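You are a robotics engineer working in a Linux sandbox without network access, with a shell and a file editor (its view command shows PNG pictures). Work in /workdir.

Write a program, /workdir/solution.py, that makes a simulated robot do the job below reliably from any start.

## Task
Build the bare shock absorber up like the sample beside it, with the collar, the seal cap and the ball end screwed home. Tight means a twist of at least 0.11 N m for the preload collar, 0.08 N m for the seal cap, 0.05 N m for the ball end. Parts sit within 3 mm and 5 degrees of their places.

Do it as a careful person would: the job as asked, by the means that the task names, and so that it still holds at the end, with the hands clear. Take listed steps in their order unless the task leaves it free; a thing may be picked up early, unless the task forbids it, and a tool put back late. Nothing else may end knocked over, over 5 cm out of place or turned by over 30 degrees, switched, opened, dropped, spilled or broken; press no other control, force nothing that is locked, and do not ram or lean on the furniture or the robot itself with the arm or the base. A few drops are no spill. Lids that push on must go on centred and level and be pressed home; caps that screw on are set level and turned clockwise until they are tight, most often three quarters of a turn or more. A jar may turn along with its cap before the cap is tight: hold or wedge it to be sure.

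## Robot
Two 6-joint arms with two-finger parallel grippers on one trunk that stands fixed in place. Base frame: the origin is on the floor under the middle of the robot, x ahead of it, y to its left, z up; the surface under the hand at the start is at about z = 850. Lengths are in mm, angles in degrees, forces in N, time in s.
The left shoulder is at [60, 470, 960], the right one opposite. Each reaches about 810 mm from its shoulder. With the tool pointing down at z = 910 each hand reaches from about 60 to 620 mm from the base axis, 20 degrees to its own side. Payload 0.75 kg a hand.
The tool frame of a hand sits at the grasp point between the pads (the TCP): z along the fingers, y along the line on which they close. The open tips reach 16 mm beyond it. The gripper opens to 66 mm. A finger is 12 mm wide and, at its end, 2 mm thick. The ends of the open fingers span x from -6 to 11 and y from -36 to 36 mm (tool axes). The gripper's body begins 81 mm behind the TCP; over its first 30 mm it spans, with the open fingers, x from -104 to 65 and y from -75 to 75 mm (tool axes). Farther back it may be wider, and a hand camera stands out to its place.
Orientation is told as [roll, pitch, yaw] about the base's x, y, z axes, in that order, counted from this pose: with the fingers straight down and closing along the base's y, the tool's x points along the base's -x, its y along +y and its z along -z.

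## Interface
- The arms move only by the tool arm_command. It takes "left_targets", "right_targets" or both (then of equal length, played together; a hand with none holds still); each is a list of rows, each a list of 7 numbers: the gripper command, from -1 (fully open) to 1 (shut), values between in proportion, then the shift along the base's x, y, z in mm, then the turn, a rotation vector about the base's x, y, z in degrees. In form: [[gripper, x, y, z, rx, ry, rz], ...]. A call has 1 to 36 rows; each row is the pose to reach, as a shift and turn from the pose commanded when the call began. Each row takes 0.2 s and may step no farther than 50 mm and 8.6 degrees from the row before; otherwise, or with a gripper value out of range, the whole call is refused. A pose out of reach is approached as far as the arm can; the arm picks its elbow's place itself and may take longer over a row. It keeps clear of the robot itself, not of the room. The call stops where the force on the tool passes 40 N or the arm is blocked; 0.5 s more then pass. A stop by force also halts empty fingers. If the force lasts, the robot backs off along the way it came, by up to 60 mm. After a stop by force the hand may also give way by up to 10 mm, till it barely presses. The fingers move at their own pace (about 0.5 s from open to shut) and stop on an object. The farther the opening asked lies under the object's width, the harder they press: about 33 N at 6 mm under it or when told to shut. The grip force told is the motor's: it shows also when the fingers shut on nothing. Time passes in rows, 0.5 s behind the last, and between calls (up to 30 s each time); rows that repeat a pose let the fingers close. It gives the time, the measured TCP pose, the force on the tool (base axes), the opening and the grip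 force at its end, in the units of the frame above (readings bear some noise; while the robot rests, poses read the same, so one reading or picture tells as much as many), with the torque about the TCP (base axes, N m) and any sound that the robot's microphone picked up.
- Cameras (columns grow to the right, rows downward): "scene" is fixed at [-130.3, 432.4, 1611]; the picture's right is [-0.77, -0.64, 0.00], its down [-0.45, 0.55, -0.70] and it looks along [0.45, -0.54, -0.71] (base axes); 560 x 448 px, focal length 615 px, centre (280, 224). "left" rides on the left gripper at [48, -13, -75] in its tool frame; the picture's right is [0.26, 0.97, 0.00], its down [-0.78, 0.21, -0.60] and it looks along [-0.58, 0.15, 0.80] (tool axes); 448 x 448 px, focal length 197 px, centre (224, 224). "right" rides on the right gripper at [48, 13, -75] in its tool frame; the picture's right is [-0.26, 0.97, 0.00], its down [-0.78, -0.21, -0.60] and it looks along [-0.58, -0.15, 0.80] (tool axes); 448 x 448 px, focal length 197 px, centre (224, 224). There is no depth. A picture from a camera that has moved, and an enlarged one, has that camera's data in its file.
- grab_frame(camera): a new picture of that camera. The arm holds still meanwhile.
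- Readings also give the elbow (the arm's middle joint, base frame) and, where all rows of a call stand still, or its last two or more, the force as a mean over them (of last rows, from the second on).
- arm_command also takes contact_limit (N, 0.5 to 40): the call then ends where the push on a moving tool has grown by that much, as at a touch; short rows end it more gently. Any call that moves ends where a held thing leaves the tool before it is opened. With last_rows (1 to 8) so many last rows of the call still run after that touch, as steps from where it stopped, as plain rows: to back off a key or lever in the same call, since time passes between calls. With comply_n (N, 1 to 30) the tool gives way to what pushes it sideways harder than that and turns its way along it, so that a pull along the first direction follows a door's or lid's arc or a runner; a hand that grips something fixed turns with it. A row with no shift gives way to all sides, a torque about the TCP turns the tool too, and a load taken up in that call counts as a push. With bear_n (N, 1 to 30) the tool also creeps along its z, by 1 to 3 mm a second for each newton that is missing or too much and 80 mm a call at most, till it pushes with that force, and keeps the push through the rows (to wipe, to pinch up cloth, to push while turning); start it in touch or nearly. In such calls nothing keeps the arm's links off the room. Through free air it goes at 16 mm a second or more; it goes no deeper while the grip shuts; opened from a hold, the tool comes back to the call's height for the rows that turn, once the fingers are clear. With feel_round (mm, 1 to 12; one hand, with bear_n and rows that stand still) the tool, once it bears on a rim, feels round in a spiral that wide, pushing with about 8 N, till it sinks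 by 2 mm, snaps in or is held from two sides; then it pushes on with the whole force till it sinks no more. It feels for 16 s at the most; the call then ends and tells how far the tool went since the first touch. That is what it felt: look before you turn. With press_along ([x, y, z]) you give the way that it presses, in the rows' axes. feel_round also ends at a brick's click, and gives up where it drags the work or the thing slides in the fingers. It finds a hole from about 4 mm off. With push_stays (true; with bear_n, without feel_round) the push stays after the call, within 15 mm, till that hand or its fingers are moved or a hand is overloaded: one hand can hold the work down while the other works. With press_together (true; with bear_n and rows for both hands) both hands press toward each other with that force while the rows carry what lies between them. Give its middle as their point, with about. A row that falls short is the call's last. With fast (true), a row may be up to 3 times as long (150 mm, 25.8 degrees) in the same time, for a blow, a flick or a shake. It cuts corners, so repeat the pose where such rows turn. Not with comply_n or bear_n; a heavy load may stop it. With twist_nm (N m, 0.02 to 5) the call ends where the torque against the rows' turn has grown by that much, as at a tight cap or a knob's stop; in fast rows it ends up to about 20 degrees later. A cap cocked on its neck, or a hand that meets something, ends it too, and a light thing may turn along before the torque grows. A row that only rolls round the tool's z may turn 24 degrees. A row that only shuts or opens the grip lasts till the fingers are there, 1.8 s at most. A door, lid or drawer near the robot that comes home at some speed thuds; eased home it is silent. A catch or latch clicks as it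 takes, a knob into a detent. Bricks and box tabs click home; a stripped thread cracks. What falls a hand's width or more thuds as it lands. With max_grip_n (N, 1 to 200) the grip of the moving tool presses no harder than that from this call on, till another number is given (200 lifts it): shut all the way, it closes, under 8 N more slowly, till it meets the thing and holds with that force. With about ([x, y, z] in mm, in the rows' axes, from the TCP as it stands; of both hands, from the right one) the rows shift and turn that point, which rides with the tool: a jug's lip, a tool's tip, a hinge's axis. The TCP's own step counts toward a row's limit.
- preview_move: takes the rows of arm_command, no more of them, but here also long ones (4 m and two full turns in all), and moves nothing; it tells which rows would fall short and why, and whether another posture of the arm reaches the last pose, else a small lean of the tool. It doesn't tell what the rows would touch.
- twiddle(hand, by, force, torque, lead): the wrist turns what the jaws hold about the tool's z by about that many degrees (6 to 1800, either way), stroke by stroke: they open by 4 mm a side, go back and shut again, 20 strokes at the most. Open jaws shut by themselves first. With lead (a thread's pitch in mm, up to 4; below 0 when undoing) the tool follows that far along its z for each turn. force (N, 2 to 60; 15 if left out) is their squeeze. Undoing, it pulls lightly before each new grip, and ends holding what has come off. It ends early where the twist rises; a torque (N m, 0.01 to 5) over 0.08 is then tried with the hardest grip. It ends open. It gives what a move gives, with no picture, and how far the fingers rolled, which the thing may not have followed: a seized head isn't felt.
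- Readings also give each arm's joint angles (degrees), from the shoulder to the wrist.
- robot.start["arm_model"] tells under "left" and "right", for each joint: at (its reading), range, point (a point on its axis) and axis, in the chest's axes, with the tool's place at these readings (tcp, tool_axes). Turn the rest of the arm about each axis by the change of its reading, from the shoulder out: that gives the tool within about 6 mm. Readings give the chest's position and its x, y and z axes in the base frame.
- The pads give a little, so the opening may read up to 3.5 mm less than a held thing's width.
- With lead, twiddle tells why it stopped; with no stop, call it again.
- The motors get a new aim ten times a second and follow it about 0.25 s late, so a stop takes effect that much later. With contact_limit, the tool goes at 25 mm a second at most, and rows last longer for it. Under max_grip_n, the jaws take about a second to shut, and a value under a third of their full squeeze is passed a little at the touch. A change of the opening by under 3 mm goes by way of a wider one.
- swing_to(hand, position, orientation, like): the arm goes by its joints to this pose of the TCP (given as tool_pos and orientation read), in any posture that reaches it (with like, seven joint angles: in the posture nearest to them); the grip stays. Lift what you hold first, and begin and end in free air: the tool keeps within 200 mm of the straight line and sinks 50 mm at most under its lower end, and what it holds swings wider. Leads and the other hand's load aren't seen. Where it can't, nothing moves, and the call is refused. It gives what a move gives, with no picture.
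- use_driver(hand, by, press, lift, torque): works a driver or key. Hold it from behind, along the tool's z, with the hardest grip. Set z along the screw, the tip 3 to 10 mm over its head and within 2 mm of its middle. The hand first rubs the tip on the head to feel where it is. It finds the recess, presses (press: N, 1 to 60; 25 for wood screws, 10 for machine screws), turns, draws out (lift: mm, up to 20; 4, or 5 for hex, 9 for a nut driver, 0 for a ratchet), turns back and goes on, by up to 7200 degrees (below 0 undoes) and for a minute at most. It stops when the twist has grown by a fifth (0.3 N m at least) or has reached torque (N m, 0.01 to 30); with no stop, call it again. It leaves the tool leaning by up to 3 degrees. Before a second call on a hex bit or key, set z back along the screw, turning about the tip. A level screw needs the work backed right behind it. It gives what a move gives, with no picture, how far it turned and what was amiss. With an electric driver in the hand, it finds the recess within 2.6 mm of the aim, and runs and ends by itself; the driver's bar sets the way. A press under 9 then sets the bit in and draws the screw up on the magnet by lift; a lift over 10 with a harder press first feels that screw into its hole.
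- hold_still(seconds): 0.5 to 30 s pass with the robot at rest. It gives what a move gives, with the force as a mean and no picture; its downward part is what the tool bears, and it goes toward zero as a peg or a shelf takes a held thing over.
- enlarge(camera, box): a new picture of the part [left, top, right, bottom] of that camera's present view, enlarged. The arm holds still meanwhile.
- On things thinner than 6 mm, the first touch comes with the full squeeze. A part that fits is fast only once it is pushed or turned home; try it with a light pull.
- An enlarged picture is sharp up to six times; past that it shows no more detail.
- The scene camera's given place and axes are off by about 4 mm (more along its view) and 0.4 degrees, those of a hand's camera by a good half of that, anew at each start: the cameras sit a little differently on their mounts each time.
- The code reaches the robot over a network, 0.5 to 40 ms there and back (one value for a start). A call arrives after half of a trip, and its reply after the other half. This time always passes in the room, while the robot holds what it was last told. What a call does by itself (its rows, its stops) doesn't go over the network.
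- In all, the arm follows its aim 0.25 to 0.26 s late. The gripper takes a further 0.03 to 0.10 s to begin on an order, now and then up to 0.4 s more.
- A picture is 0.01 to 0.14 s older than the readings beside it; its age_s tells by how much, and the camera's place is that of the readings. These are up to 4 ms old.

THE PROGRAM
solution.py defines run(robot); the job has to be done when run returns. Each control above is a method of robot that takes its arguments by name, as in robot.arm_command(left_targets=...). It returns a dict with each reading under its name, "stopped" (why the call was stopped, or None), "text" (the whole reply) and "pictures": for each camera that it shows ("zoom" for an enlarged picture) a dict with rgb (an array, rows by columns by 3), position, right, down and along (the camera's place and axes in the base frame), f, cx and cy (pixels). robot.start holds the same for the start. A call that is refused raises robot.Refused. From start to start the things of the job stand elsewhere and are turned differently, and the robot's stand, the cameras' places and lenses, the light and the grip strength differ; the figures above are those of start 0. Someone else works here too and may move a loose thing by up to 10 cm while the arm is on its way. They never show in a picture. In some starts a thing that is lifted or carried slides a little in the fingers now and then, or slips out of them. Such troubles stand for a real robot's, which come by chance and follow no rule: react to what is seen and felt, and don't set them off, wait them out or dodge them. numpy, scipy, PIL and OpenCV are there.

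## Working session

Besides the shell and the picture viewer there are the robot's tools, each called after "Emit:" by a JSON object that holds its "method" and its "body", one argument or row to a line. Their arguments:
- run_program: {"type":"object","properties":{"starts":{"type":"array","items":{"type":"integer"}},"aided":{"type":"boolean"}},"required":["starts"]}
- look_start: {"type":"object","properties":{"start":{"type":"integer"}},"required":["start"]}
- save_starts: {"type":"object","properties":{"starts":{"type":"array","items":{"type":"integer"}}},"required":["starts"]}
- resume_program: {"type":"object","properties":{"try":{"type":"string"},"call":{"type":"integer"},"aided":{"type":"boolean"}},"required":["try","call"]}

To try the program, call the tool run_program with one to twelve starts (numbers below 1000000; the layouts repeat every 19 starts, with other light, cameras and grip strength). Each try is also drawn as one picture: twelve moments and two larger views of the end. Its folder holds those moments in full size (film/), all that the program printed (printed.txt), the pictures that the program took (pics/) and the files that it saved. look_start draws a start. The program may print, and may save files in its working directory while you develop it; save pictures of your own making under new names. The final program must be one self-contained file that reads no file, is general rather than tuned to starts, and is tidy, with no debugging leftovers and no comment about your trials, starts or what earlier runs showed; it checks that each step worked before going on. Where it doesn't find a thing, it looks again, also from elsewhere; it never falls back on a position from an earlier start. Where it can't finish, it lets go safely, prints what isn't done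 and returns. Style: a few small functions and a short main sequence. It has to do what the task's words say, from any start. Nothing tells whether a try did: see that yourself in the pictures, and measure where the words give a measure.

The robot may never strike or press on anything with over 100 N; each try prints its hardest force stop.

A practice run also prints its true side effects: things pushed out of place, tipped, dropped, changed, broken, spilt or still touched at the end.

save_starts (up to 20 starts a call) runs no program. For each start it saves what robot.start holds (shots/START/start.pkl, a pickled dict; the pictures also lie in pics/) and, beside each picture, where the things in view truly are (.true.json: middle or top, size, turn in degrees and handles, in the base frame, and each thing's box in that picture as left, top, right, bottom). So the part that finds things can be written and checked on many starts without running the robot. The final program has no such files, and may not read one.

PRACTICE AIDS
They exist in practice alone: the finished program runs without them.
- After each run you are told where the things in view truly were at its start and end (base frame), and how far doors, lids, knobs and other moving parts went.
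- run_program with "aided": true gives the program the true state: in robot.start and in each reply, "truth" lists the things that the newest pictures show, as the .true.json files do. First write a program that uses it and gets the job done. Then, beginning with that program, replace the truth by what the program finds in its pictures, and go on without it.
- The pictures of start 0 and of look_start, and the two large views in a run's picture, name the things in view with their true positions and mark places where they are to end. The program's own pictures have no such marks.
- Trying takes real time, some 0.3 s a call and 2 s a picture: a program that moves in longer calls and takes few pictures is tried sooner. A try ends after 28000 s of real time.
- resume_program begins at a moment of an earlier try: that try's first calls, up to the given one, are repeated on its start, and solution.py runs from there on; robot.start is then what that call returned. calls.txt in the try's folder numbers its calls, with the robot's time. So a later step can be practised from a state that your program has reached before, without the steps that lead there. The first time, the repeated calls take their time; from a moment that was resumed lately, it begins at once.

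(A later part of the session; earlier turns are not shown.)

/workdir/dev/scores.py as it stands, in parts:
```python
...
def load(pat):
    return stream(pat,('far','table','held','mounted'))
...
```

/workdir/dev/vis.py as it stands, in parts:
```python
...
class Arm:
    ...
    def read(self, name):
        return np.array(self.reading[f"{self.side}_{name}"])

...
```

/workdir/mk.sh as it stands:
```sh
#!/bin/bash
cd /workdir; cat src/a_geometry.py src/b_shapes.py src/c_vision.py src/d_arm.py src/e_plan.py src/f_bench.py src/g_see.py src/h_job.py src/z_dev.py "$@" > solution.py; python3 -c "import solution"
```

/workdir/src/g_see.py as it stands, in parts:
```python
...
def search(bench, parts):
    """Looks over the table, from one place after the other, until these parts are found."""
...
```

View /workdir/dev/v.png

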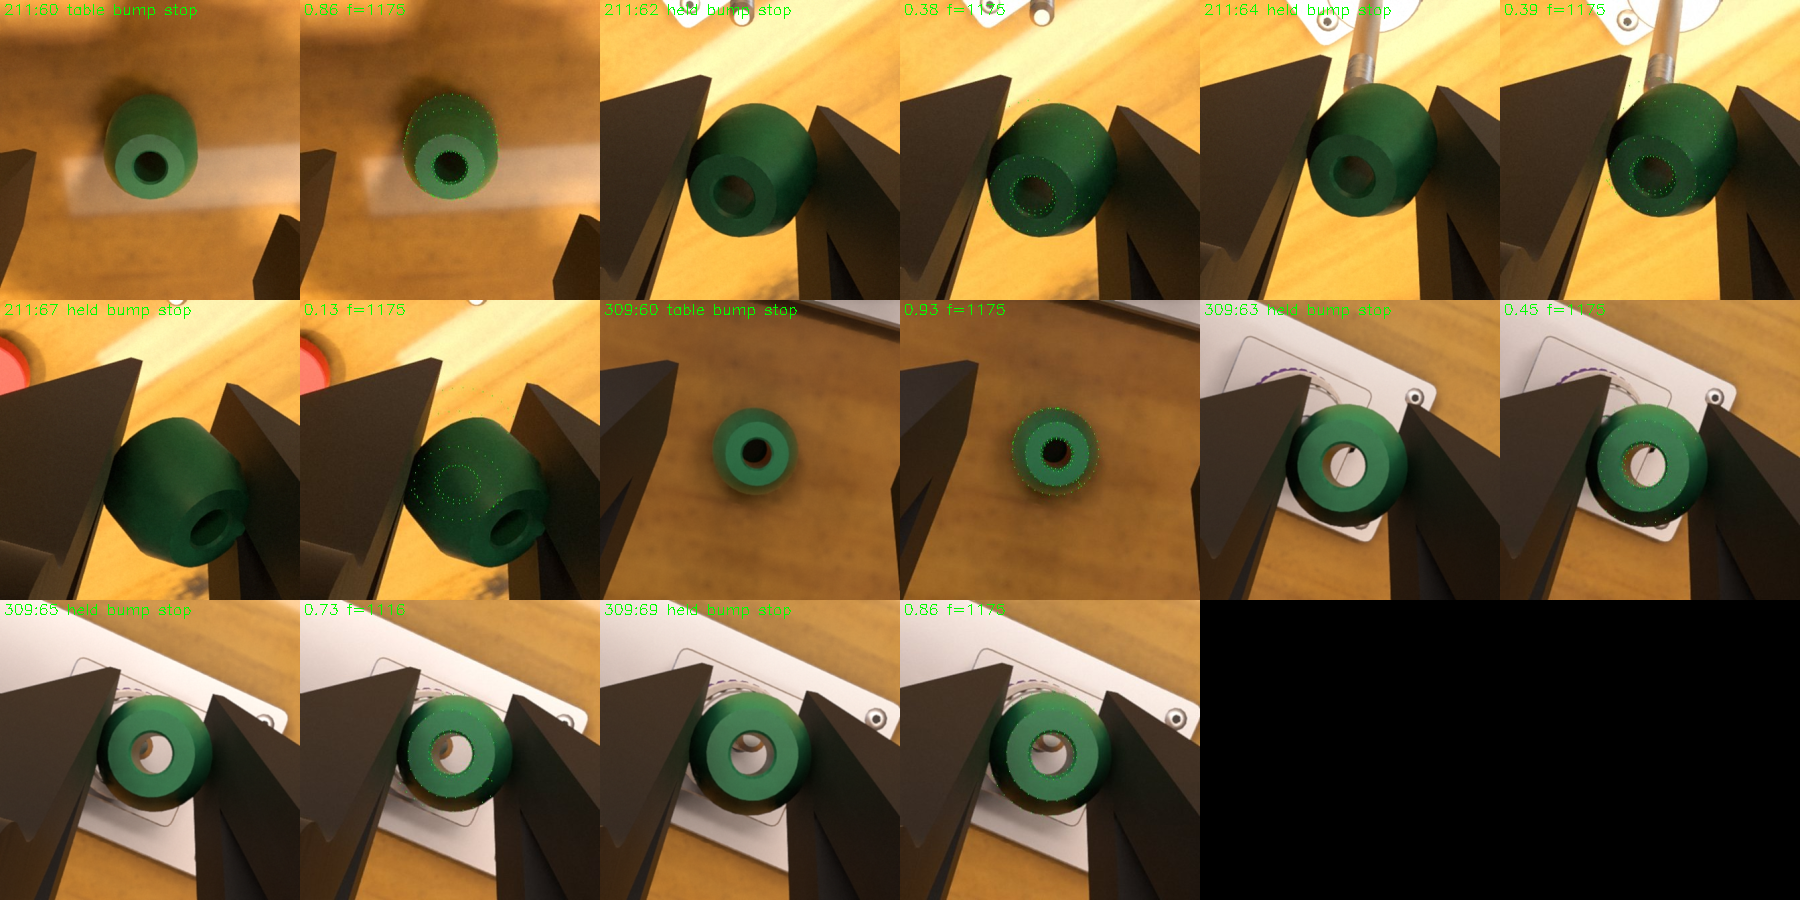

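```bash
cd /workdir/dev && cat > rise.py <<'EOF'
import re,glob,sys,numpy as np,collections
num=lambda s:np.array([float(x) for x in s.split()])
rows=collections.defaultdict(list)
for d in sorted(sum((glob.glob(f'/workdir/runs/{p}') for p in sys.argv[1:]),[])):
    try: L=open(d+'/log.txt').read().split('\n')
    except: continue
    st=0
    for i,l in enumerate(L):
        if ' TAKE ' in l: name=l.split('TAKE ')[1].split(' call')[0]; st=1; fits=[]
        if ' GRASP ' in l: lean=float(l.split('lean ')[1].split()[0])
        if 'PUT DOWN' in l: st=0
        if st==1 and '] table ' in l and ' ok ' in L[i+1]: z=num(re.search(r'ok \[(.*?)\]',L[i+1])[1])[2]-850; st=2
        if st==2 and 'open 0' in l:
            tz=num(re.search(r'tips \[(.*?)\]',l)[1])[2]; F=num(re.search(r'F \[(.*?)\]',l)[1]); w=float(l.split(' w ')[1].split()[0]); g=float(l.split(' g ')[1].split()[0]); st=3
        if st==3 and '] held ' in l:
            fits.append((float(l.split('share ')[1].split()[0]),num(re.search(r'off \[(.*?)\]',l)[1]),L[i+1].split('tilt ')[-1].split()[0]))
            if len(fits)==2:
                s,o,t=fits[int(fits[1][0]>fits[0][0]+.1)]
                if d.split('/')[-1][:3]<'023': o=o.copy(); o[2]-=z
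                rows[name].append((tz-z,z,F[2],lean,w,g,o[2],o[3],o[4],s,d.split('/')[-1])); st=0
for n,R in rows.items():
    print(n)
    for r in sorted(R): print('  tips %.1f (z %.1f) Fz %3.0f lean %3.0f w %.1f g %.0f  rise %5.1f rot %5.1f %5.1f share %.2f %s'%r)
EOF
python rise.py '022*' '024*'
```

```text
preload collar
  tips 1.8 (z -0.7) Fz   4 lean   8 w 28.1 g 20  rise  -0.8 rot  -0.2  -0.4 share 0.77 022_start215
  tips 1.9 (z 0.6) Fz   2 lean  -8 w 27.6 g 31  rise   1.3 rot   0.1   1.0 share 0.76 024_start311
  tips 2.0 (z -0.3) Fz   6 lean  -0 w 27.8 g 33  rise   0.6 rot  -0.3  -0.5 share 0.67 022_start226
  tips 2.0 (z -0.0) Fz   8 lean  16 w 27.5 g 32  rise  -0.1 rot   0.2   0.1 share 0.71 024_start219
  tips 2.1 (z -0.1) Fz  -1 lean   8 w 27.7 g 26  rise   1.3 rot  -0.0   0.8 share 0.71 024_start305
  tips 2.3 (z -0.5) Fz   4 lean   8 w 27.8 g 33  rise  -0.9 rot  -0.1  -0.3 share 0.72 022_start218
  tips 2.5 (z -0.4) Fz   3 lean  16 w 27.4 g 21  rise  -0.3 rot  -0.1   0.2 share 0.83 022_start210
  tips 2.6 (z -0.3) Fz   7 lean  -8 w 27.4 g 34  rise   0.1 rot  -0.6   0.7 share 0.59 022_start223
  tips 2.7 (z 0.6) Fz   2 lean  -8 w 27.3 g 33  rise   0.4 rot  -0.3   1.0 share 0.78 024_start318
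  tips 2.7 (z 1.2) Fz  -1 lean  -0 w 27.7 g 20  rise   0.6 rot   0.0   0.5 share 0.75 024_start302
  tips 2.8 (z -0.4) Fz   7 lean  16 w 27.8 g 34  rise   0.1 rot  -0.0   0.5 share 0.85 022_start213
  tips 2.8 (z -0.3) Fz  -0 lean   8 w 27.4 g 33  rise  -1.5 rot   0.1  -0.1 share 0.72 022_start212
  tips 2.8 (z 0.2) Fz   1 lean  -8 w 27.5 g 32  rise   0.4 rot  -0.2   0.6 share 0.75 024_start211
  tips 3.1 (z -0.9) Fz   1 lean  16 w 27.3 g 33  rise   0.6 rot   0.3  -0.0 share 0.65 024_start314
  tips 3.2 (z -0.1) Fz  -0 lean  16 w 27.5 g 32  rise  -0.7 rot   0.1  -0.2 share 0.84 022_start219
  tips 3.6 (z -0.3) Fz   0 lean -16 w 27.8 g 33  rise   1.2 rot   0.0   0.4 share 0.81 024_start223
  tips 3.8 (z 0.4) Fz   1 lean  -8 w 27.7 g 32  rise   1.8 rot   0.3   0.8 share 0.78 024_start216
  tips 3.8 (z -0.8) Fz  -0 lean  -0 w 27.0 g 30  rise   0.1 rot   0.1  -0.2 share 0.73 022_start217
  tips 3.9 (z -0.6) Fz  -0 lean  -8 w 27.7 g 32  rise   0.6 rot   0.7  -0.1 share 0.71 022_start216
  tips 4.1 (z 1.6) Fz  -0 lean  -0 w 27.4 g 33  rise  -2.4 rot   0.1   1.1 share 0.75 024_start321
  tips 4.4 (z -0.1) Fz   0 lean  -0 w 28.0 g 24  rise   2.4 rot   0.2   1.0 share 0.76 024_start320
  tips 4.8 (z -0.1) Fz  -1 lean -24 w 27.9 g 28  rise   0.8 rot   0.2   0.5 share 0.78 024_start309
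  tips 6.5 (z -0.4) Fz   4 lean -32 w 27.3 g 33  rise   2.8 rot  -1.8   0.8 share 0.75 022_start214
  tips 6.8 (z -0.4) Fz  -1 lean  -8 w 27.5 g 32  rise   1.9 rot   0.2  -0.6 share 0.66 022_start211
spacer ring
  tips 0.7 (z -0.5) Fz   5 lean  -0 w 26.6 g 26  rise   0.2 rot   0.6  -0.7 share 0.96 024_start305
  tips 0.8 (z 2.9) Fz   6 lean  -0 w 26.1 g 33  rise  -0.1 rot  -0.1  -0.7 share 0.95 024_start314
  tips 0.8 (z 2.8) Fz   5 lean  -0 w 26.6 g 32  rise   0.1 rot  -0.2  -0.3 share 0.96 024_start219
  tips 0.9 (z 0.5) Fz   0 lean  -0 w 26.9 g 20  rise   0.2 rot   0.1  -0.7 share 0.91 022_start215
  tips 1.4 (z 0.2) Fz   4 lean  -0 w 26.2 g 33  rise   0.1 rot   0.2  -0.0 share 0.98 022_start213
  tips 1.5 (z 0.2) Fz   3 lean  -0 w 26.8 g 21  rise  -0.0 rot   0.2  -0.5 share 0.96 022_start210
  tips 1.7 (z -0.3) Fz  -0 lean   8 w 26.2 g 33  rise   0.3 rot  -0.1  -0.5 share 0.91 022_start223
  tips 1.7 (z -0.3) Fz   3 lean  -8 w 26.2 g 33  rise  -0.0 rot   0.2  -0.3 share 0.98 024_start211
  tips 1.7 (z -1.0) Fz   4 lean  -0 w 26.8 g 32  rise   1.0 rot  -0.2  -0.1 share 0.99 024_start216
  tips 2.4 (z -0.9) Fz   2 lean  16 w 26.2 g 33  rise   0.2 rot   0.1  -0.4 share 0.98 022_start218
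  tips 2.5 (z -0.4) Fz   1 lean  -8 w 26.9 g 33  rise   0.5 rot   0.0  -0.6 share 0.96 024_start223
  tips 2.6 (z -0.9) Fz  -1 lean  -8 w 26.2 g 28  rise   0.1 rot   0.0  -0.5 share 0.93 024_start309
  tips 2.9 (z -0.3) Fz   2 lean  -0 w 26.3 g 33  rise   0.0 rot   0.8   0.1 share 0.96 022_start212
  tips 3.0 (z -1.0) Fz  -0 lean  -8 w 26.8 g 20  rise   0.4 rot  -0.0  -0.6 share 0.92 024_start302
  tips 3.1 (z -0.9) Fz   1 lean  -8 w 26.4 g 33  rise   0.1 rot   0.2  -0.1 share 0.98 024_start321
  tips 3.2 (z -0.8) Fz   0 lean  16 w 26.4 g 24  rise   0.6 rot  -0.3  -0.2 share 0.99 024_start320
  tips 3.3 (z -0.1) Fz  -0 lean   8 w 26.9 g 30  rise   1.0 rot  -0.2  -0.2 share 0.99 022_start217
  tips 3.4 (z -0.2) Fz   0 lean  -8 w 26.4 g 33  rise   0.4 rot   0.0  -0.3 share 0.99 022_start214
  tips 3.6 (z -0.5) Fz  -0 lean  -8 w 26.7 g 33  rise   0.1 rot  -0.2  -0.1 share 0.96 024_start318
  tips 3.7 (z -0.6) Fz   0 lean  -8 w 25.9 g 33  rise   0.1 rot   0.1  -0.6 share 0.95 022_start226
  tips 3.9 (z -0.1) Fz   2 lean  -8 w 26.2 g 33  rise  -0.0 rot   0.1  -0.3 share 0.99 022_start211
  tips 4.6 (z 0.1) Fz   0 lean -24 w 26.4 g 32  rise   0.4 rot  -0.1   0.2 share 0.85 022_start216
  tips 5.0 (z -0.0) Fz   0 lean -24 w 26.4 g 31  rise   0.9 rot   0.3  -0.1 share 0.87 024_start311
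seal cap
  tips 1.1 (z -0.2) Fz   6 lean  16 w 17.8 g 33  rise   0.5 rot  -0.3   0.2 share 0.75 022_start213
  tips 1.3 (z 0.3) Fz   4 lean  -0 w 17.8 g 33  rise   1.1 rot   0.0  -0.1 share 0.93 022_start213
  tips 1.6 (z 0.2) Fz   2 lean  -0 w 17.6 g 32  rise  -0.8 rot   0.1   0.5 share 0.93 022_start216
  tips 1.7 (z -0.9) Fz   6 lean  16 w 17.7 g 33  rise  -0.0 rot   0.1   0.2 share 0.83 024_start318
  tips 1.9 (z -0.5) Fz   0 lean  16 w 17.8 g 33  rise  -0.1 rot   0.4  -0.1 share 0.89 022_start223
  tips 2.0 (z -1.2) Fz  -0 lean  -0 w 17.7 g 33  rise   0.5 rot  -0.1   0.1 share 0.93 024_start211
  tips 2.4 (z -1.0) Fz   0 lean  -8 w 18.2 g 25  rise   0.9 rot  -0.4  -0.2 share 0.95 024_start305
  tips 2.4 (z -0.5) Fz   2 lean   8 w 17.9 g 33  rise  -0.3 rot  -0.1   0.2 share 0.86 022_start212
  tips 2.5 (z -1.0) Fz  -0 lean  16 w 17.8 g 33  rise   0.5 rot   1.0  -0.1 share 0.87 024_start223
  tips 2.5 (z -0.2) Fz   0 lean  -0 w 17.5 g 34  rise   1.1 rot  -0.1  -0.5 share 0.91 022_start218
  tips 2.5 (z -0.2) Fz   0 lean  -0 w 17.9 g 20  rise   0.2 rot   0.2  -0.1 share 0.90 022_start215
  tips 2.6 (z 0.0) Fz   0 lean  -0 w 17.7 g 31  rise   0.8 rot  -0.2   0.4 share 0.93 024_start311
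  tips 2.6 (z -0.4) Fz   4 lean  -8 w 18.1 g 21  rise   0.1 rot   0.0   0.0 share 0.95 022_start210
  tips 2.7 (z -0.1) Fz  -0 lean  -0 w 17.6 g 32  rise   0.7 rot   0.2  -0.2 share 0.93 024_start216
  tips 2.7 (z -0.6) Fz   7 lean -16 w 17.7 g 33  rise   0.0 rot  -0.1   0.0 share 0.89 022_start214
  tips 3.0 (z 1.5) Fz   1 lean  -0 w 17.6 g 32  rise   0.4 rot  -0.1  -0.2 share 0.90 024_start219
  tips 3.0 (z 1.8) Fz  -0 lean  -0 w 17.6 g 32  rise   1.0 rot  -0.1  -0.2 share 0.91 024_start314
  tips 3.2 (z -0.6) Fz   2 lean   8 w 17.7 g 33  rise  -0.1 rot   0.2  -0.1 share 0.89 022_start211
  tips 3.3 (z -0.5) Fz  -0 lean  -0 w 17.9 g 30  rise  -0.7 rot  -0.2   0.5 share 0.92 022_start217
  tips 3.3 (z -1.6) Fz   3 lean -16 w 17.8 g 20  rise   0.1 rot  -0.2  -0.1 share 0.92 024_start302
  tips 3.6 (z -0.3) Fz   1 lean  -0 w 18.0 g 33  rise   0.7 rot   0.1  -0.2 share 0.93 022_start211
  tips 3.7 (z -0.3) Fz  -0 lean  16 w 18.3 g 20  rise   0.7 rot   0.3   0.1 share 0.72 022_start215
  tips 3.7 (z -1.1) Fz   4 lean -16 w 18.0 g 24  rise   0.2 rot  -0.0   0.1 share 0.93 024_start320
  tips 3.8 (z -1.1) Fz   1 lean -16 w 18.0 g 28  rise   1.1 rot  -1.1  -0.5 share 0.90 024_start309
  tips 3.9 (z -0.9) Fz   0 lean -16 w 17.8 g 34  rise  -0.5 rot  -0.2   0.2 share 0.93 022_start226
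  tips 4.7 (z -1.4) Fz   6 lean -16 w 17.7 g 33  rise  -0.0 rot   0.0   0.2 share 0.91 024_start321
bump stop
  tips 1.2 (z -0.3) Fz   5 lean  -0 w 13.3 g 33  rise   1.0 rot   2.8   1.2 share 0.38 024_start211
  tips 1.4 (z 0.0) Fz   4 lean   8 w 12.4 g 31  rise   2.1 rot  -2.5   0.3 share 0.75 024_start311
  tips 1.6 (z -0.6) Fz   5 lean  -0 w 13.0 g 26  rise   2.1 rot  -1.0  -0.1 share 0.76 024_start305
  tips 1.6 (z -0.2) Fz  -0 lean  -0 w 12.5 g 20  rise   0.7 rot  -1.7  -0.1 share 0.83 022_start215
  tips 1.7 (z -1.1) Fz   7 lean   8 w 13.3 g 20  rise   3.7 rot  -4.1   0.1 share 0.75 024_start302
  tips 1.7 (z -1.4) Fz   0 lean   8 w 12.5 g 33  rise   1.6 rot   2.9   0.0 share 0.79 024_start314
  tips 1.7 (z -0.2) Fz  -1 lean  -0 w 12.2 g 33  rise   1.4 rot   0.1   0.5 share 0.83 022_start211
  tips 1.8 (z -0.3) Fz   2 lean  16 w 13.3 g 20  rise   0.7 rot  -0.9   0.9 share 0.19 022_start215
  tips 2.0 (z -0.0) Fz   1 lean   8 w 12.1 g 32  rise   1.8 rot   1.9  -0.2 share 0.87 022_start216
  tips 2.0 (z -0.0) Fz   3 lean  -0 w 13.0 g 20  rise   0.6 rot   0.0  -0.1 share 0.80 022_start210
  tips 2.0 (z -0.8) Fz   0 lean   8 w 12.7 g 33  rise   1.9 rot  -1.6   0.2 share 0.65 024_start321
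  tips 2.1 (z 0.2) Fz   5 lean   8 w 12.3 g 32  rise   1.8 rot  -0.1  -0.5 share 0.78 024_start216
  tips 2.2 (z -0.5) Fz   0 lean  -0 w 12.7 g 34  rise   1.4 rot   2.4   0.5 share 0.81 022_start218
  tips 2.2 (z -0.0) Fz  -1 lean  -8 w 12.4 g 25  rise   2.2 rot   2.1  -0.2 share 0.86 024_start320
  tips 2.5 (z -0.3) Fz   9 lean  -8 w 12.7 g 33  rise   3.3 rot  -9.2   0.2 share 0.86 024_start223
  tips 2.6 (z -0.1) Fz   8 lean  -8 w 12.1 g 34  rise   2.4 rot   0.5   0.4 share 0.88 024_start318
  tips 3.0 (z -0.5) Fz   0 lean  -0 w 12.8 g 30  rise   1.4 rot   2.5  -0.3 share 0.81 022_start217
  tips 3.1 (z -1.0) Fz  11 lean  24 w 12.8 g 28  rise   5.2 rot   3.1  -4.2 share 0.45 024_start309
  tips 3.2 (z -0.1) Fz   0 lean  -0 w 11.9 g 33  rise   1.0 rot  -0.0   0.1 share 0.84 022_start213
  tips 3.5 (z -0.3) Fz   2 lean  -8 w 12.9 g 33  rise   1.8 rot  -3.6   0.6 share 0.70 022_start226
  tips 3.6 (z 0.1) Fz   1 lean -16 w 12.8 g 33  rise   1.7 rot   2.2  -0.2 share 0.87 022_start214
  tips 4.2 (z -0.9) Fz   0 lean  -8 w 12.5 g 32  rise   1.7 rot  -2.6  -0.0 share 0.86 024_start219
  tips 5.2 (z 0.0) Fz   1 lean -16 w 12.5 g 33  rise   2.3 rot  -1.6  -0.4 share 0.85 022_start212
shock spring
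  tips 43.4 (z 0.6) Fz   1 lean  -0 w 23.8 g 33  rise   1.3 rot   0.1  -0.2 share 0.67 022_start213
  tips 43.7 (z 2.1) Fz   1 lean   8 w 23.6 g 33  rise  -0.1 rot   0.4   0.2 share 0.64 024_start321
  tips 43.9 (z 1.1) Fz   4 lean  -0 w 23.9 g 31  rise  -0.1 rot   0.0   0.2 share 0.67 024_start311
  tips 43.9 (z 1.8) Fz   1 lean   8 w 23.8 g 20  rise   0.1 rot   0.7  -0.0 share 0.64 024_start302
  tips 44.1 (z 0.1) Fz  -0 lean  16 w 23.8 g 20  rise   0.7 rot  -0.1  -0.2 share 0.61 022_start215
  tips 44.2 (z 0.1) Fz  -1 lean  -0 w 23.9 g 33  rise   0.3 rot  -0.4   0.1 share 0.73 022_start212
  tips 44.4 (z 0.3) Fz   0 lean  -0 w 23.5 g 33  rise   0.3 rot  -0.5  -0.4 share 0.68 022_start218
  tips 44.5 (z 0.3) Fz   0 lean  16 w 23.8 g 33  rise  -0.1 rot  -0.2   0.1 share 0.64 022_start211
  tips 44.5 (z 0.4) Fz   3 lean  -0 w 24.0 g 32  rise   1.0 rot   0.5   0.0 share 0.61 024_start216
  tips 44.6 (z 0.4) Fz   3 lean  -8 w 24.0 g 24  rise   0.0 rot   0.5  -0.0 share 0.65 024_start320
  tips 44.6 (z 0.4) Fz  -0 lean  16 w 24.1 g 30  rise   0.6 rot   0.2   0.3 share 0.61 022_start217
  tips 44.9 (z 0.9) Fz   0 lean -24 w 23.5 g 33  rise   0.6 rot   0.5   0.1 share 0.69 022_start214
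  tips 45.0 (z 0.6) Fz   0 lean  -0 w 23.6 g 21  rise   0.3 rot   0.1  -0.1 share 0.62 022_start210
  tips 45.1 (z 2.0) Fz   1 lean  -0 w 23.6 g 26  rise   0.5 rot   1.0   0.3 share 0.59 024_start305
  tips 45.2 (z 0.2) Fz   0 lean  -8 w 23.6 g 33  rise  -2.7 rot  -0.0  -0.0 share 0.66 024_start318
  tips 45.3 (z -0.0) Fz   0 lean  -8 w 23.5 g 33  rise   0.5 rot  -0.1  -0.1 share 0.68 024_start223
  tips 45.5 (z 0.5) Fz  -1 lean  -0 w 23.5 g 32  rise   0.7 rot  -0.1   0.1 share 0.63 022_start216
  tips 46.2 (z -0.3) Fz  -0 lean   8 w 23.7 g 33  rise  -1.3 rot   0.5   2.1 share 0.57 022_start226
  tips 46.6 (z 0.4) Fz   0 lean  -8 w 24.0 g 32  rise   0.4 rot  -0.6  -0.1 share 0.72 024_start219
  tips 46.6 (z 0.5) Fz   2 lean  -8 w 24.2 g 33  rise   0.0 rot  -0.2  -0.1 share 0.71 024_start314
spring cup
  tips 2.9 (z -0.0) Fz   6 lean  -0 w 26.8 g 32  rise  -0.2 rot   0.1   0.2 share 0.99 024_start216
  tips 3.3 (z 0.5) Fz  -0 lean   8 w 26.5 g 20  rise   0.2 rot   0.1   0.1 share 0.99 022_start215
  tips 3.5 (z -0.4) Fz   4 lean  -0 w 26.0 g 33  rise  -0.4 rot   0.1  -0.0 share 0.96 022_start212
  tips 3.7 (z 0.0) Fz  -0 lean  -0 w 26.6 g 32  rise  -0.1 rot  -0.0  -0.1 share 0.95 022_start216
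  tips 3.8 (z -0.9) Fz   0 lean -16 w 26.8 g 33  rise   0.1 rot  -0.9   0.1 share 0.99 024_start321
  tips 4.1 (z 0.0) Fz   2 lean -16 w 26.9 g 33  rise  -0.2 rot   0.1  -0.0 share 0.98 024_start223
  tips 4.3 (z -0.1) Fz   1 lean  -0 w 26.7 g 31  rise   1.3 rot   0.1  -0.0 share 0.95 024_start311
  tips 4.3 (z -0.2) Fz   0 lean  -0 w 26.9 g 33  rise  -0.1 rot  -0.0   0.1 share 0.93 022_start218
  tips 4.5 (z 2.1) Fz   0 lean  -0 w 26.6 g 32  rise   0.3 rot   0.0  -0.2 share 0.92 024_start219
  tips 4.6 (z -0.1) Fz   1 lean -16 w 26.7 g 33  rise  -0.0 rot   0.1  -0.1 share 0.99 024_start318
  tips 4.6 (z 1.7) Fz  -0 lean  -0 w 26.9 g 33  rise   0.1 rot   0.0  -0.1 share 0.95 024_start314
  tips 4.7 (z -0.1) Fz   3 lean -16 w 26.7 g 33  rise  -0.3 rot   0.2  -0.2 share 0.98 022_start214
  tips 4.7 (z -1.1) Fz   0 lean  -0 w 26.8 g 26  rise  -0.1 rot   0.2   0.0 share 0.94 024_start305
  tips 5.1 (z -0.5) Fz   1 lean  -0 w 26.9 g 21  rise  -0.2 rot  -0.2   0.0 share 0.93 022_start210
  tips 5.1 (z -0.7) Fz   3 lean  -8 w 26.7 g 33  rise  -0.2 rot  -0.1   0.2 share 0.96 022_start213
  tips 5.2 (z -0.7) Fz   1 lean -16 w 27.2 g 20  rise   0.3 rot   1.6   0.1 share 0.98 024_start302
  tips 5.4 (z -0.8) Fz   0 lean -16 w 26.6 g 33  rise  -0.1 rot   0.2   0.2 share 0.99 022_start226
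  tips 5.7 (z -1.0) Fz   0 lean  -0 w 26.2 g 30  rise   0.1 rot  -0.0   0.1 share 0.94 022_start217
  tips 5.9 (z 0.2) Fz  -2 lean   8 w 26.4 g 24  rise   3.0 rot  -0.1  -0.1 share 1.00 024_start320
ball end
  tips 2.2 (z 1.0) Fz   4 lean  -0 w 10.1 g 33  rise  -0.2 rot  -0.3   0.2 share 0.60 024_start314
  tips 2.7 (z 0.2) Fz   4 lean   8 w 10.5 g 20  rise  -0.1 rot   0.2   0.3 share 0.72 022_start215
  tips 3.1 (z 0.1) Fz   1 lean  -0 w 10.8 g 33  rise   0.2 rot   0.4   0.5 share 0.67 022_start218
  tips 3.3 (z -0.0) Fz  -0 lean  24 w 10.7 g 30  rise   1.8 rot   2.0  -0.1 share 0.80 022_start217
  tips 3.3 (z 1.5) Fz   6 lean  -8 w 10.6 g 33  rise  -0.5 rot  -0.4   0.5 share 0.75 024_start321
  tips 3.6 (z 1.0) Fz   1 lean  -8 w 10.8 g 24  rise  -0.1 rot  -0.7  -0.4 share 0.68 024_start320
  tips 3.8 (z 1.2) Fz   1 lean  16 w 10.8 g 32  rise   0.7 rot  -1.2   0.0 share 0.70 024_start216
  tips 3.8 (z 0.3) Fz   0 lean -16 w 10.5 g 34  rise   0.9 rot  -0.1   1.5 share 0.69 022_start213
  tips 3.9 (z 0.8) Fz   1 lean  -0 w 10.6 g 26  rise   0.1 rot   0.5   0.2 share 0.62 024_start305
  tips 3.9 (z 0.3) Fz   0 lean  -0 w 10.6 g 22  rise   0.3 rot   0.8   1.3 share 0.67 022_start210
  tips 4.0 (z 1.6) Fz  -1 lean   8 w 10.6 g 32  rise  -0.1 rot  -0.2   0.3 share 0.70 024_start219
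  tips 4.0 (z 1.0) Fz   0 lean  -8 w 10.2 g 33  rise   0.1 rot  -1.4   0.5 share 0.80 024_start318
  tips 4.2 (z 0.2) Fz   1 lean  16 w 10.8 g 32  rise   0.8 rot   1.6   0.3 share 0.68 022_start216
  tips 4.4 (z 0.4) Fz  -0 lean  -8 w 10.4 g 33  rise   0.9 rot   0.2   1.3 share 0.68 022_start226
  tips 4.6 (z 1.3) Fz   0 lean  16 w 10.8 g 31  rise   1.2 rot   3.4  -0.5 share 0.76 024_start311
  tips 4.9 (z 0.4) Fz   1 lean -16 w 10.1 g 33  rise   0.6 rot  -0.1   0.9 share 0.75 022_start214
  tips 4.9 (z 0.7) Fz   0 lean  -8 w 10.3 g 33  rise   0.1 rot   1.4   0.2 share 0.73 024_start223
  tips 5.1 (z 1.6) Fz  -0 lean  -8 w 10.8 g 20  rise   0.2 rot  -0.1   0.7 share 0.82 024_start302
  tips 5.6 (z 0.2) Fz  -0 lean  16 w 10.5 g 33  rise   0.9 rot   0.5   0.9 share 0.62 022_start212
```

```bash
cd /workdir/dev && cat data.py accept2.py ed.py showfit.py; cat ../mkvis.sh; awk '/TAKE seal/{f=1} f' ../runs/024_start320/log.txt | grep -n -B22 -A8 'TROUBLE in play' | cut -c1-220 | head -90
```

```text
import pickle,glob,sys
sys.path.insert(0,'/workdir'); sys.path.insert(0,'/workdir/dev')
def views(pattern,tag): return list(stream(pattern,tag))
def stream(pattern,tag):
    for f in sorted(glob.glob(f'/workdir/runs/{pattern}/t[0-9]*.pkl')):
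        v=pickle.load(open(f,'rb'))
        if v['tag'].startswith(tag) and '014_start31' not in f: v['file']=f; v['name']=f.split('/')[-2].split('start')[1]+':'+f[-7:-4]; yield v
def add_hides(v):
    import vis, numpy as np
    lens,width=v['lens'],v['width']
    v['pic']['hides']=lambda X: vis.in_fingers(vis.apply(lens,vis.unit(X)[:,None]*np.arange(30,170,1.)[:,None]),width).any(1)
from scores import *
res=[];col=[]
for pat in sys.argv[1:]:
  for v in load(pat):
    if 'tool' not in v: continue
    kind,part,shape,true,cam,off=setup(v); pic=v['pic']; T=v['T']; c=colour_share(pic,part,T); s=likeness(pic,shape,T)
    if true or c>.4: res.append((part.name,kind[0],true,s,v['name']))
    if true or s>part.sure: col.append((part.name,kind[0],true,c,v['name']))
print('likeness'); report(res); print('colour'); report(col)
def sub(f,*pairs):
    s=open('/workdir/src/'+f).read()
    for a,b in zip(pairs[::2],pairs[1::2]):
        assert s.count(a)==1,(f,a,s.count(a)); s=s.replace(a,b)
    open('/workdir/src/'+f,'w').write(s)
import sys; from vis import *; from sheet import sheet; import pickle,glob
# showfit.py run start:n ... [raw]
run=sys.argv[1]; ims=[]; labels=[]
for a in sys.argv[2:]:
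    s,n=a.split(':'); d=glob.glob(f'/workdir/runs/{run}_start{s}')[0]
    v=pickle.load(open(f'{d}/t{int(n):03d}.pkl','rb')); im=cv2.imread(f'{d}/t{int(n):03d}.jpg')[:,:,::-1]
    ims+=[v['pic']['rgb'],im]; labels+=[a+' '+v['tag'],'%.2f f=%.0f'%(v['share'],v['pic']['f'])]
sheet(ims,6,size=(300,300),labels=labels)
cd /workdir; cat src/a_geometry.py src/b_shapes.py src/c_vision.py src/d_arm.py src/e_plan.py src/f_bench.py src/g_see.py src/h_job.py > dev/vis.py
89- 490.6    turned 814 tw 0.10 med 0.11 lag6 0.2 r tips [ 1.19  0.63 82.3 ] tilt 0.4 F [0. 0. 6.] w 18.0 g 18.5 -111.0 [375.0, -20.0, 937.0] 0
90- 491.5    turned 836 tw 0.09 med 0.11 lag6 0.3 r tips [ 1.17  0.1  82.19] tilt 0.3 F [-1. -3.  2.] w 18.0 g 18.3 -133.0 [375.0, -20.0, 937.0] 0
91- 492.5    turned 858 tw 0.11 med 0.11 lag6 0.0 r tips [ 1.17 -0.45 82.19] tilt 0.1 F [ 6.  7. 10.] w 18.0 g 18.1 -155.0 [375.0, -20.0, 937.0] 0
92- 493.4    turned 880 tw 0.12 med 0.11 lag6 0.2 r tips [ 0.81 -0.74 82.08] tilt 0.2 F [4. 6. 8.] w 18.0 g 17.8 -177.0 [375.0, -20.0, 936.0] 0
93- 494.4    turned 902 tw 0.09 med 0.11 lag6 0.3 r tips [ 0.46 -0.81 82.08] tilt 0.1 F [3. 4. 7.] w 18.0 g 18.5 162.0 [375.0, -20.0, 936.0] 0
94- 495.3    turned 924 tw 0.09 med 0.11 lag6 0.2 r tips [-0.07 -0.83 82.07] tilt 0.2 F [-1. -2.  6.] w 18.0 g 18.0 140.0 [375.0, -20.0, 936.0] 0
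95- 496.9   open 28 r tips [-0.07 -0.93 82.07] tilt 0.2 F [-1. -1.  0.] w 28.0 g 0.1
96- 500.4   stroke 21.0 most 0.03 rolled False
97- 501.5   settled [-0.07  0.06  1.16]
98- 502.8   open 0 r tips [ 0.08  0.5  82.38] tilt 0.2 F [ 9. 13.  2.] w 18.0 g 19.1
99- 504.7    turned 946 tw 0.08 med 0.11 lag6 0.3 r tips [ 0.02  0.37 82.29] tilt 0.3 F [2. 3. 2.] w 18.0 g 19.2 120.0 [375.0, -20.0, 936.0] 0
100- 505.6    turned 968 tw 0.08 med 0.11 lag6 0.6 r tips [-0.1   0.25 82.29] tilt 0.2 F [-1. -1. -0.] w 18.0 g 18.9 98.0 [375.0, -20.0, 936.0] 0
101- 506.6    turned 990 tw 0.09 med 0.11 lag6 0.3 r tips [-0.1   0.25 82.19] tilt 0.2 F [1. 2. 1.] w 18.0 g 18.6 76.0 [375.0, -20.0, 936.0] 0
102- 507.5    turned 1012 tw 0.12 med 0.11 lag6 0.5 r tips [-0.12  0.22 82.18] tilt 0.1 F [-4. -5. -1.] w 18.0 g 18.4 54.0 [375.0, -20.0, 936.0] 0
103- 508.5    turned 1034 tw 0.10 med 0.11 lag6 0.1 r tips [-0.12  0.21 82.08] tilt 0.1 F [ 7. 10.  6.] w 18.0 g 19.1 32.0 [375.0, -20.0, 936.0] 0
104- 509.4    turned 1056 tw 0.10 med 0.11 lag6 0.5 r tips [-0.12  0.31 81.99] tilt 0.2 F [7. 8. 6.] w 18.0 g 19.0 11.0 [375.0, -20.0, 936.0] 0
105- 510.4    turned 1078 tw 0.07 med 0.11 lag6 0.5 r tips [-0.1   0.33 81.88] tilt 0.2 F [6. 8. 6.] w 18.0 g 18.6 -11.0 [375.0, -20.0, 936.0] 0
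106- 511.3    turned 1100 tw 0.12 med 0.11 lag6 0.4 r tips [-0.34 -0.08 81.58] tilt 0.1 F [5. 7. 6.] w 18.0 g 18.3 -27.0 [375.0, -20.0, 936.0] 0
107- 512.2    turned 1122 tw 0.26 med 0.11 lag6 0.6 r tips [-1.27 -0.33 81.27] tilt 0.2 F [6. 8. 7.] w 18.0 g 18.4 -42.0 [375.0, -20.0, 936.0] 0
108- 513.8   open 28 r tips [-1.26 -0.22 81.27] tilt 0.2 F [ 0. -0.  0.] w 28.0 g 0.1
109- 516.4   stroke 21.0 most 0.15 rolled False
110- 518.5    call 367 arm_command stopped: stopped in row 2 (right hand): the force on the tool passed its limit at 40 N (the readings are from after the stop); the commanded pose is now the measured one ['stops so far:
111: 518.5 TROUBLE in play : the right arm was stopped: stopped in row 2 (right hand): the force on the tool passed its limit at 40 N (the readings are from after the stop); the commanded pose is now the measured one
112- 518.5 TROUBLE in move : the right arm was stopped: stopped in row 2 (right hand): the force on the tool passed its limit at 40 N (the readings are from after the stop); the commanded pose is now the measured one
113- 518.5 TROUBLE in settle : the right arm was stopped: stopped in row 2 (right hand): the force on the tool passed its limit at 40 N (the readings are from after the stop); the commanded pose is now the measured one
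114- 518.5 TROUBLE in settle : the right arm was stopped: stopped in row 2 (right hand): the force on the tool passed its limit at 40 N (the readings are from after the stop); the commanded pose is now the measured one
115- 518.5 TROUBLE in stroke : the right arm was stopped: stopped in row 2 (right hand): the force on the tool passed its limit at 40 N (the readings are from after the stop); the commanded pose is now the measured one
116- 519.5    call 368 arm_command stopped: None ['stops so far: 1, the hardest at 40 N']
117- 519.5   open 28 l tips [-102.15  491.02  306.55] tilt 2.6 F [-0.  0.  0.] w 28.0 g 0.0
118- 520.6    call 369 arm_command stopped: None ['stops so far: 1, the hardest at 40 N']
119- 520.6   open 28 r tips [18.12 -3.01 79.63] tilt 2.0 F [5. 8. 3.] w 28.8 g 0.6
120- 520.6 INSPECT seal cap
121- 528.4    call 370 arm_command stopped: None ['stops so far: 1, the hardest at 40 N']
122: 528.4 TROUBLE in play : the right arm was stopped: it fell short
123- 528.4 TROUBLE in move : the right arm was stopped: it fell short
124- 528.4 TROUBLE in gap_to_seat : the right arm was stopped: it fell short
125- 528.4 INSPECT seal cap
126- 530.0    call 371 arm_command stopped: None ['stops so far: 1, the hardest at 40 N']
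127- 531.5    call 372 arm_command stopped: None ['stops so far: 1, the hardest at 40 N']
128- 531.5   open 66 r tips [-79.87   1.44 190.38] tilt 1.1 F [-2. -2. -1.] w 65.6 g 0.1
129- 531.5  [55] stand share 0.87 off [ 0.45 -0.14  0.1   0.01  0.03 -0.  ] doubt [4.  4.  4.  0.8 0.8 0.8]
130- 531.5  [56] mounted seal cap share 0.75 off [ 0.1   0.01 -1.85 -0.06  0.28  0.  ] doubt [0.2 0.2 2.  0.5 0.5 0.1]
```

```bash
cd /workdir/dev && cat plays.py; python plays.py 024 320:500:535; sed -n '360,372p' ../runs/024_start320/calls.txt | cut -c1-420
```

```text
import pickle,numpy as np,sys
np.set_printoptions(precision=2,suppress=True,linewidth=250)
for a in sys.argv[2:]:
    s,t0,t1=a.split(':'); print(a)
    for p in pickle.load(open(f'../runs/{sys.argv[1]}_start{s}/plays.pkl','rb')):
        if float(t0)<p['clock']<float(t1): print('%.1f'%p['clock'],p['n'],'q',p['q'][:5].round(1),'cmd-q',(p['cmd']-p['q'])[:5],'want-q',(p['want']-p['q'])[:5],'sag',p['sag0'][:5],'miss',(p['J'][:3]@(p['want']-p['q'])).round(1))
320:500:535
501.5 1 q [55.  44.3 43.  -0.4 93.6] cmd-q [ 0.05 -2.13 -0.29 -0.13 -0.31] want-q [ 0.03 -0.43  0.57 -0.05 -0.48] sag [-0.18 -1.15 -0.31  0.    0.07] miss [-0.1 -0.   1.2]
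517.3 1 q [53.7 44.3 43.5 -1.3 91.2] cmd-q [ 1.42 -2.61  0.38  0.89  1.73] want-q [ 1.37 -0.48  0.15  0.86  1.84] sag [-0.15 -1.58 -0.31 -0.05 -0.21] miss [-17.    4.3   3.7]
530.0 4 q [ 62.1  35.   38.9   0.5 106.3] cmd-q [-0.6   0.4  -0.59 -0.18 -0.03] want-q [-1.62  1.92  0.13 -0.91 -1.56] sag [ 1.22 -2.06 -0.17  0.81  1.63] miss [ 19.3  -0.7 -17.7]
360 509.4 s arm_command
361 510.4 s arm_command
362 511.3 s arm_command
363 512.2 s arm_command
364 513.8 s arm_command
365 516.4 s arm_command
366 517.3 s arm_command
367 518.5 s arm_command
368 519.5 s arm_command
369 520.6 s arm_command
370 528.4 s arm_command
371 530.0 s arm_command
372 531.5 s arm_command
```

```bash
cd /workdir/dev && python - <<'EOF'
import pickle,numpy as np
np.set_printoptions(precision=2,suppress=True,linewidth=250)
for p in pickle.load(open('../runs/024_start320/plays.pkl','rb')):
    if 470<p['clock']<535: print('%.1f'%p['clock'],p['n'],'before',p['before'],'cmd0',p['cmd0'],'want',p['want'],'q',p['q'])
EOF
ls ../runs/024_start320/ | grep -v '^t[0-9]'; ls ../runs/024_start320/film; grep -n 'STROKES\|call 36' ../runs/024_start320/log.txt | cut -c1-600
```

```text
470.4 1 before [  55.     43.34   44.32   -0.3    92.8  -153.  ] cmd0 [  54.73   42.5    43.88   -0.18   92.53 -153.74] want [  55.     43.34   44.32   -0.3    92.49 -153.  ] q [  55.     43.32   44.09   -0.2    92.28 -153.  ]
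471.3 1 before [  55.     43.32   44.09   -0.2    92.28 -153.  ] cmd0 [  54.74   41.72   43.93   -0.18   91.78 -153.04] want [  55.05   43.88   43.38   -0.45   93.3  -154.35] q [  55.     43.33   43.7    -0.6    92.58 -153.9 ]
472.3 1 before [  55.     43.33   43.7    -0.6    92.58 -153.9 ] cmd0 [  55.01   42.54   42.49   -0.43   92.79 -154.59] want [  55.05   43.88   43.38   -0.45   93.3  -154.35] q [  55.03   43.69   43.01   -0.39   93.61 -154.7 ]
473.2 1 before [  55.03   43.69   43.01   -0.39   93.61 -154.7 ] cmd0 [  55.06   43.09   42.17   -0.27   93.52 -155.04] want [  55.03   43.69   43.73   -0.4    93.   -154.7 ] q [  54.98   43.68   44.03   -0.21   92.83 -154.7 ]
474.1 1 before [  54.98   43.68   44.03   -0.21   92.83 -154.7 ] cmd0 [  54.96   42.81   43.63   -0.28   92.91 -155.01] want [  54.98   43.68   43.74   -0.26   92.99 -154.7 ] q [  54.99   43.7    42.84   -0.2    93.53 -154.7 ]
475.1 1 before [  54.99   43.7    42.84   -0.2    93.53 -154.7 ] cmd0 [  54.88   42.67   42.53   -0.34   93.09 -155.  ] want [  54.99   43.7    43.7    -0.29   93.03 -154.7 ] q [  55.01   43.69   43.37   -0.39   93.07 -154.7 ]
476.0 1 before [  55.01   43.69   43.37   -0.39   93.07 -154.7 ] cmd0 [  54.84   42.61   43.6    -0.42   92.59 -154.99] want [  55.01   43.69   43.73   -0.35   93.   -154.7 ] q [  55.04   43.69   44.17   -0.39   92.47 -154.7 ]
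477.0 1 before [  55.04   43.69   44.17   -0.39   92.47 -154.7 ] cmd0 [  54.84   42.58   43.96   -0.32   92.52 -154.99] want [  55.04   43.69   43.73   -0.41   93.   -154.7 ] q [  55.02   43.75   42.62   -0.39   93.89 -154.7 ]
477.9 1 before [  55.02   43.75   42.62   -0.39   93.89 -154.7 ] cmd0 [  54.85   42.56   42.86   -0.51   93.04 -154.99] want [  55.02   43.75   43.62   -0.36   93.11 -154.7 ] q [  55.02   43.71   43.77   -0.39   92.57 -154.7 ]
478.9 1 before [  55.02   43.71   43.77   -0.39   92.57 -154.7 ] cmd0 [  54.84   42.58   43.86   -0.31   92.25 -154.99] want [  55.02   43.71   43.77   -0.39   92.95 -154.7 ] q [  55.03   43.71   43.78   -0.39   92.57 -154.7 ]
479.8 1 before [  55.03   43.71   43.78   -0.39   92.57 -154.7 ] cmd0 [  54.84   42.57   43.66   -0.31   92.64 -154.99] want [  55.03   43.71   43.78   -0.39   92.94 -154.7 ] q [  55.04   43.72   43.86   -0.39   92.84 -154.7 ]
501.5 1 before [  55.02   44.39   44.58   -0.39   92.79 -154.3 ] cmd0 [  54.85   43.51   43.81   -0.31   93.01 -154.99] want [  55.05   43.87   43.57   -0.45   93.12 -154.35] q [  55.02   44.3    43.     -0.39   93.6  -154.8 ]
517.3 1 before [  53.68   44.33   43.58   -1.31   91.16 -153.5 ] cmd0 [  55.07   43.09   43.99   -0.52   93.29 -155.04] want [  55.05   43.86   43.67   -0.45   93.04 -154.35] q [  53.68   44.34   43.52   -1.31   91.2  -153.8 ]
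530.0 4 before [ 61.72  41.2   24.77   0.41 115.85  30.  ] cmd0 [ 61.72  41.2   24.77   0.41 115.85  30.  ] want [ 60.48  36.92  39.01  -0.41 104.72  30.74] q [ 62.1   35.    38.88   0.5  106.28  30.2 ]
calls.txt
film
film.png
log.txt
pics
plays.pkl
printed.txt
solution.py
00_0s.png
01_40s.png
02_90s.png
03_131s.png
04_182s.png
05_280s.png
06_391s.png
07_600s.png
08_709s.png
09_830s.png
10_1023s.png
11_1147s.png
45:  78.8 TAKE preload collar call 36
92: 127.3 STROKES right 0 [  64.75 -100.25]
293: 411.4 STROKES right 0 [ 209.75 -100.25]
363: 518.5    call 367 arm_command stopped: stopped in row 2 (right hand): the force on the tool passed its limit at 40 N (the readings are from after the stop); the commanded pose is now the measured one ['stops so far: 1, the hardest at 40 N', 'stopped in row 2 (right hand): the force on the tool passed its limit at 40 N (the readings are from after the stop); the commanded pose is now the measured one']
369: 519.5    call 368 arm_command stopped: None ['stops so far: 1, the hardest at 40 N']
371: 520.6    call 369 arm_command stopped: None ['stops so far: 1, the hardest at 40 N']
386: 531.5 STROKES right 0 [ 209.75 -100.25]
799: 848.3 STROKES right 3 [99.75  9.75]
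```

```bash
cd /workdir && cat > solution.py <<'EOF'
import cv2
def run(robot):
    print({k:v for k,v in robot.start.items() if k.startswith('right')})
    for c in ('right','scene'):
        r=robot.grab_frame(camera=c); cv2.imwrite(f'x_{c}.png',r['pictures'][c]['rgb'][:,:,::-1])
    r=robot.enlarge(camera='scene',box=[200,130,360,290]); cv2.imwrite('x_zoom.png',r['pictures']['zoom']['rgb'][:,:,::-1])
EOF
```

```text
(no output)
```

Emit:
{"method": "resume_program", "body": {
  "try": "024_start320",
  "call": 365,
  "aided": true
}}

```text
start 320: the program ran to its end; ended at 517 s after 3 calls; force stops 0; side effects: sh seal is still touched; picture: runs/025_start320/film.png
truly, at the start (base frame, mm): bump stop middle [290.0, 71.0, 855.0], turned 8.0 degrees; spacer ring middle [425.0, 304.0, 854.0], turned -8.0 degrees; shock spring middle [360.0, -146.0, 882.0], turned 12.0 degrees; spring cup middle [493.0, -44.0, 856.0], turned 166.0 degrees; preload collar middle [444.0, -99.0, 854.0], turned 136.0 degrees; seal cap middle [455.0, 99.0, 856.0], turned -82.0 degrees; ball end middle [317.0, -214.0, 864.0], turned -86.0 degrees; steering wheel middle [566.0, 156.0, 1002.0], turned to 0.0 degrees (shut 0.0, open 35.0); steering trim knob middle [607.0, 168.0, 1043.0], turned to -0.0 degrees (shut -90.0, open 90.0); truing lever middle [626.0, -97.0, 1005.0], turned to -0.0 degrees (shut 0.0, open 28.0); yellow-ringed spare front wheel middle [560.0, 50.0, 867.0], turned -90.0 degrees; transmitter power switch middle [607.0, 217.0, 1042.0], slid to 0.0 (shut 0.0, open 8.0); radio transmitter middle [610.0, 182.0, 966.0], turned -90.0 degrees; truer switch middle [594.0, -46.0, 890.0], slid to 0.0 (shut 0.0, open 12.0); truer arbor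 middle [633.0, -120.0, 920.0], turned to -0.0 degrees (shut 0.0, open 360.0); sanding block middle [590.0, -315.0, 865.0], turned 0.0 degrees
truly, at the end (base frame, mm): bump stop middle [290.0, 71.0, 855.0], turned 8.0 degrees; spacer ring middle [375.0, -20.0, 897.0], turned 10.0 degrees; shock spring middle [360.0, -146.0, 882.0], turned 12.0 degrees; spring cup middle [493.0, -44.0, 856.0], turned 166.0 degrees; preload collar middle [375.0, -20.0, 889.0], turned 95.0 degrees; seal cap middle [375.0, -20.0, 936.0], turned -42.0 degrees; ball end middle [317.0, -214.0, 864.0], turned -86.0 degrees; yellow-ringed spare front wheel middle [560.0, 50.0, 867.0], turned -90.0 degrees; truer switch middle [594.0, -46.0, 890.0], slid to 0.0 (shut 0.0, open 12.0); truing lever middle [626.0, -97.0, 1005.0], turned to -0.0 degrees (shut 0.0, open 28.0); steering wheel middle [566.0, 156.0, 1002.0], turned to 0.0 degrees (shut 0.0, open 35.0); truer arbor middle [633.0, -120.0, 920.0], turned to -0.0 degrees (shut 0.0, open 360.0); tyre truer middle [650.0, -120.0, 910.0], turned -90.0 degrees; radio transmitter middle [610.0, 182.0, 966.0], turned -90.0 degrees; steering trim knob middle [607.0, 168.0, 1043.0], turned to -0.0 degrees (shut -90.0, open 90.0); transmitter power switch middle [607.0, 217.0, 1042.0], slid to 0.0 (shut 0.0, open 8.0)
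truly, parts that move: steering wheel turns from 0 (shut) to 35 (open) degrees: 0 at the start, 0 to 0 on the way, 0 at the end; steering trim knob turns from -90 (shut) to 90 (open) degrees: -0 at the start, -0 to -0 on the way, -0 at the end; truing lever turns from 0 (shut) to 28 (open) degrees: -0 at the start, -0 to -0 on the way, -0 at the end; transmitter power switch slides from 0 (shut) to 8 (open) mm: 0 at the start, 0 to 0 on the way, 0 at the end; truer switch slides from 0 (shut) to 12 (open) mm: 0 at the start, 0 to 0 on the way, 0 at the end; truer arbor turns from 0 (shut) to 360 (open) degrees: -0 at the start, -0 to -0 on the way, -0 at the end
{'right_tool_pos': [392.3, -25.5, 944.5], 'right_orientation': [0.7, 1.3, -152.9], 'right_force': [12.8, 13.0, -4.8], 'right_wrist_torque': [-0.22, 0.03, -0.55], 'right_width': 29.6, 'right_grip_force': 3.5, 'right_joint angles': [53.7, 44.3, 0.0, 43.6, -1.3, 91.2, -153.5], 'right_elbow': [208.9, -267.0, 1133.3], "right joints allow a turn about the tool's z of": [330.0, -20.0]}
```

```bash
cd /workdir && ./mk.sh && ls runs/025_start320 && cd dev && python - <<'EOF'
import cv2,numpy as np
ims=[cv2.resize(cv2.imread(f'../runs/025_start320/x_{c}.png'),(600,600)) for c in ('right','zoom')]
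cv2.imwrite('v.png',np.hstack(ims))
EOF
```

```text
calls.txt
film
film.png
pics
printed.txt
solution.py
x_right.png
x_scene.png
x_zoom.png
```

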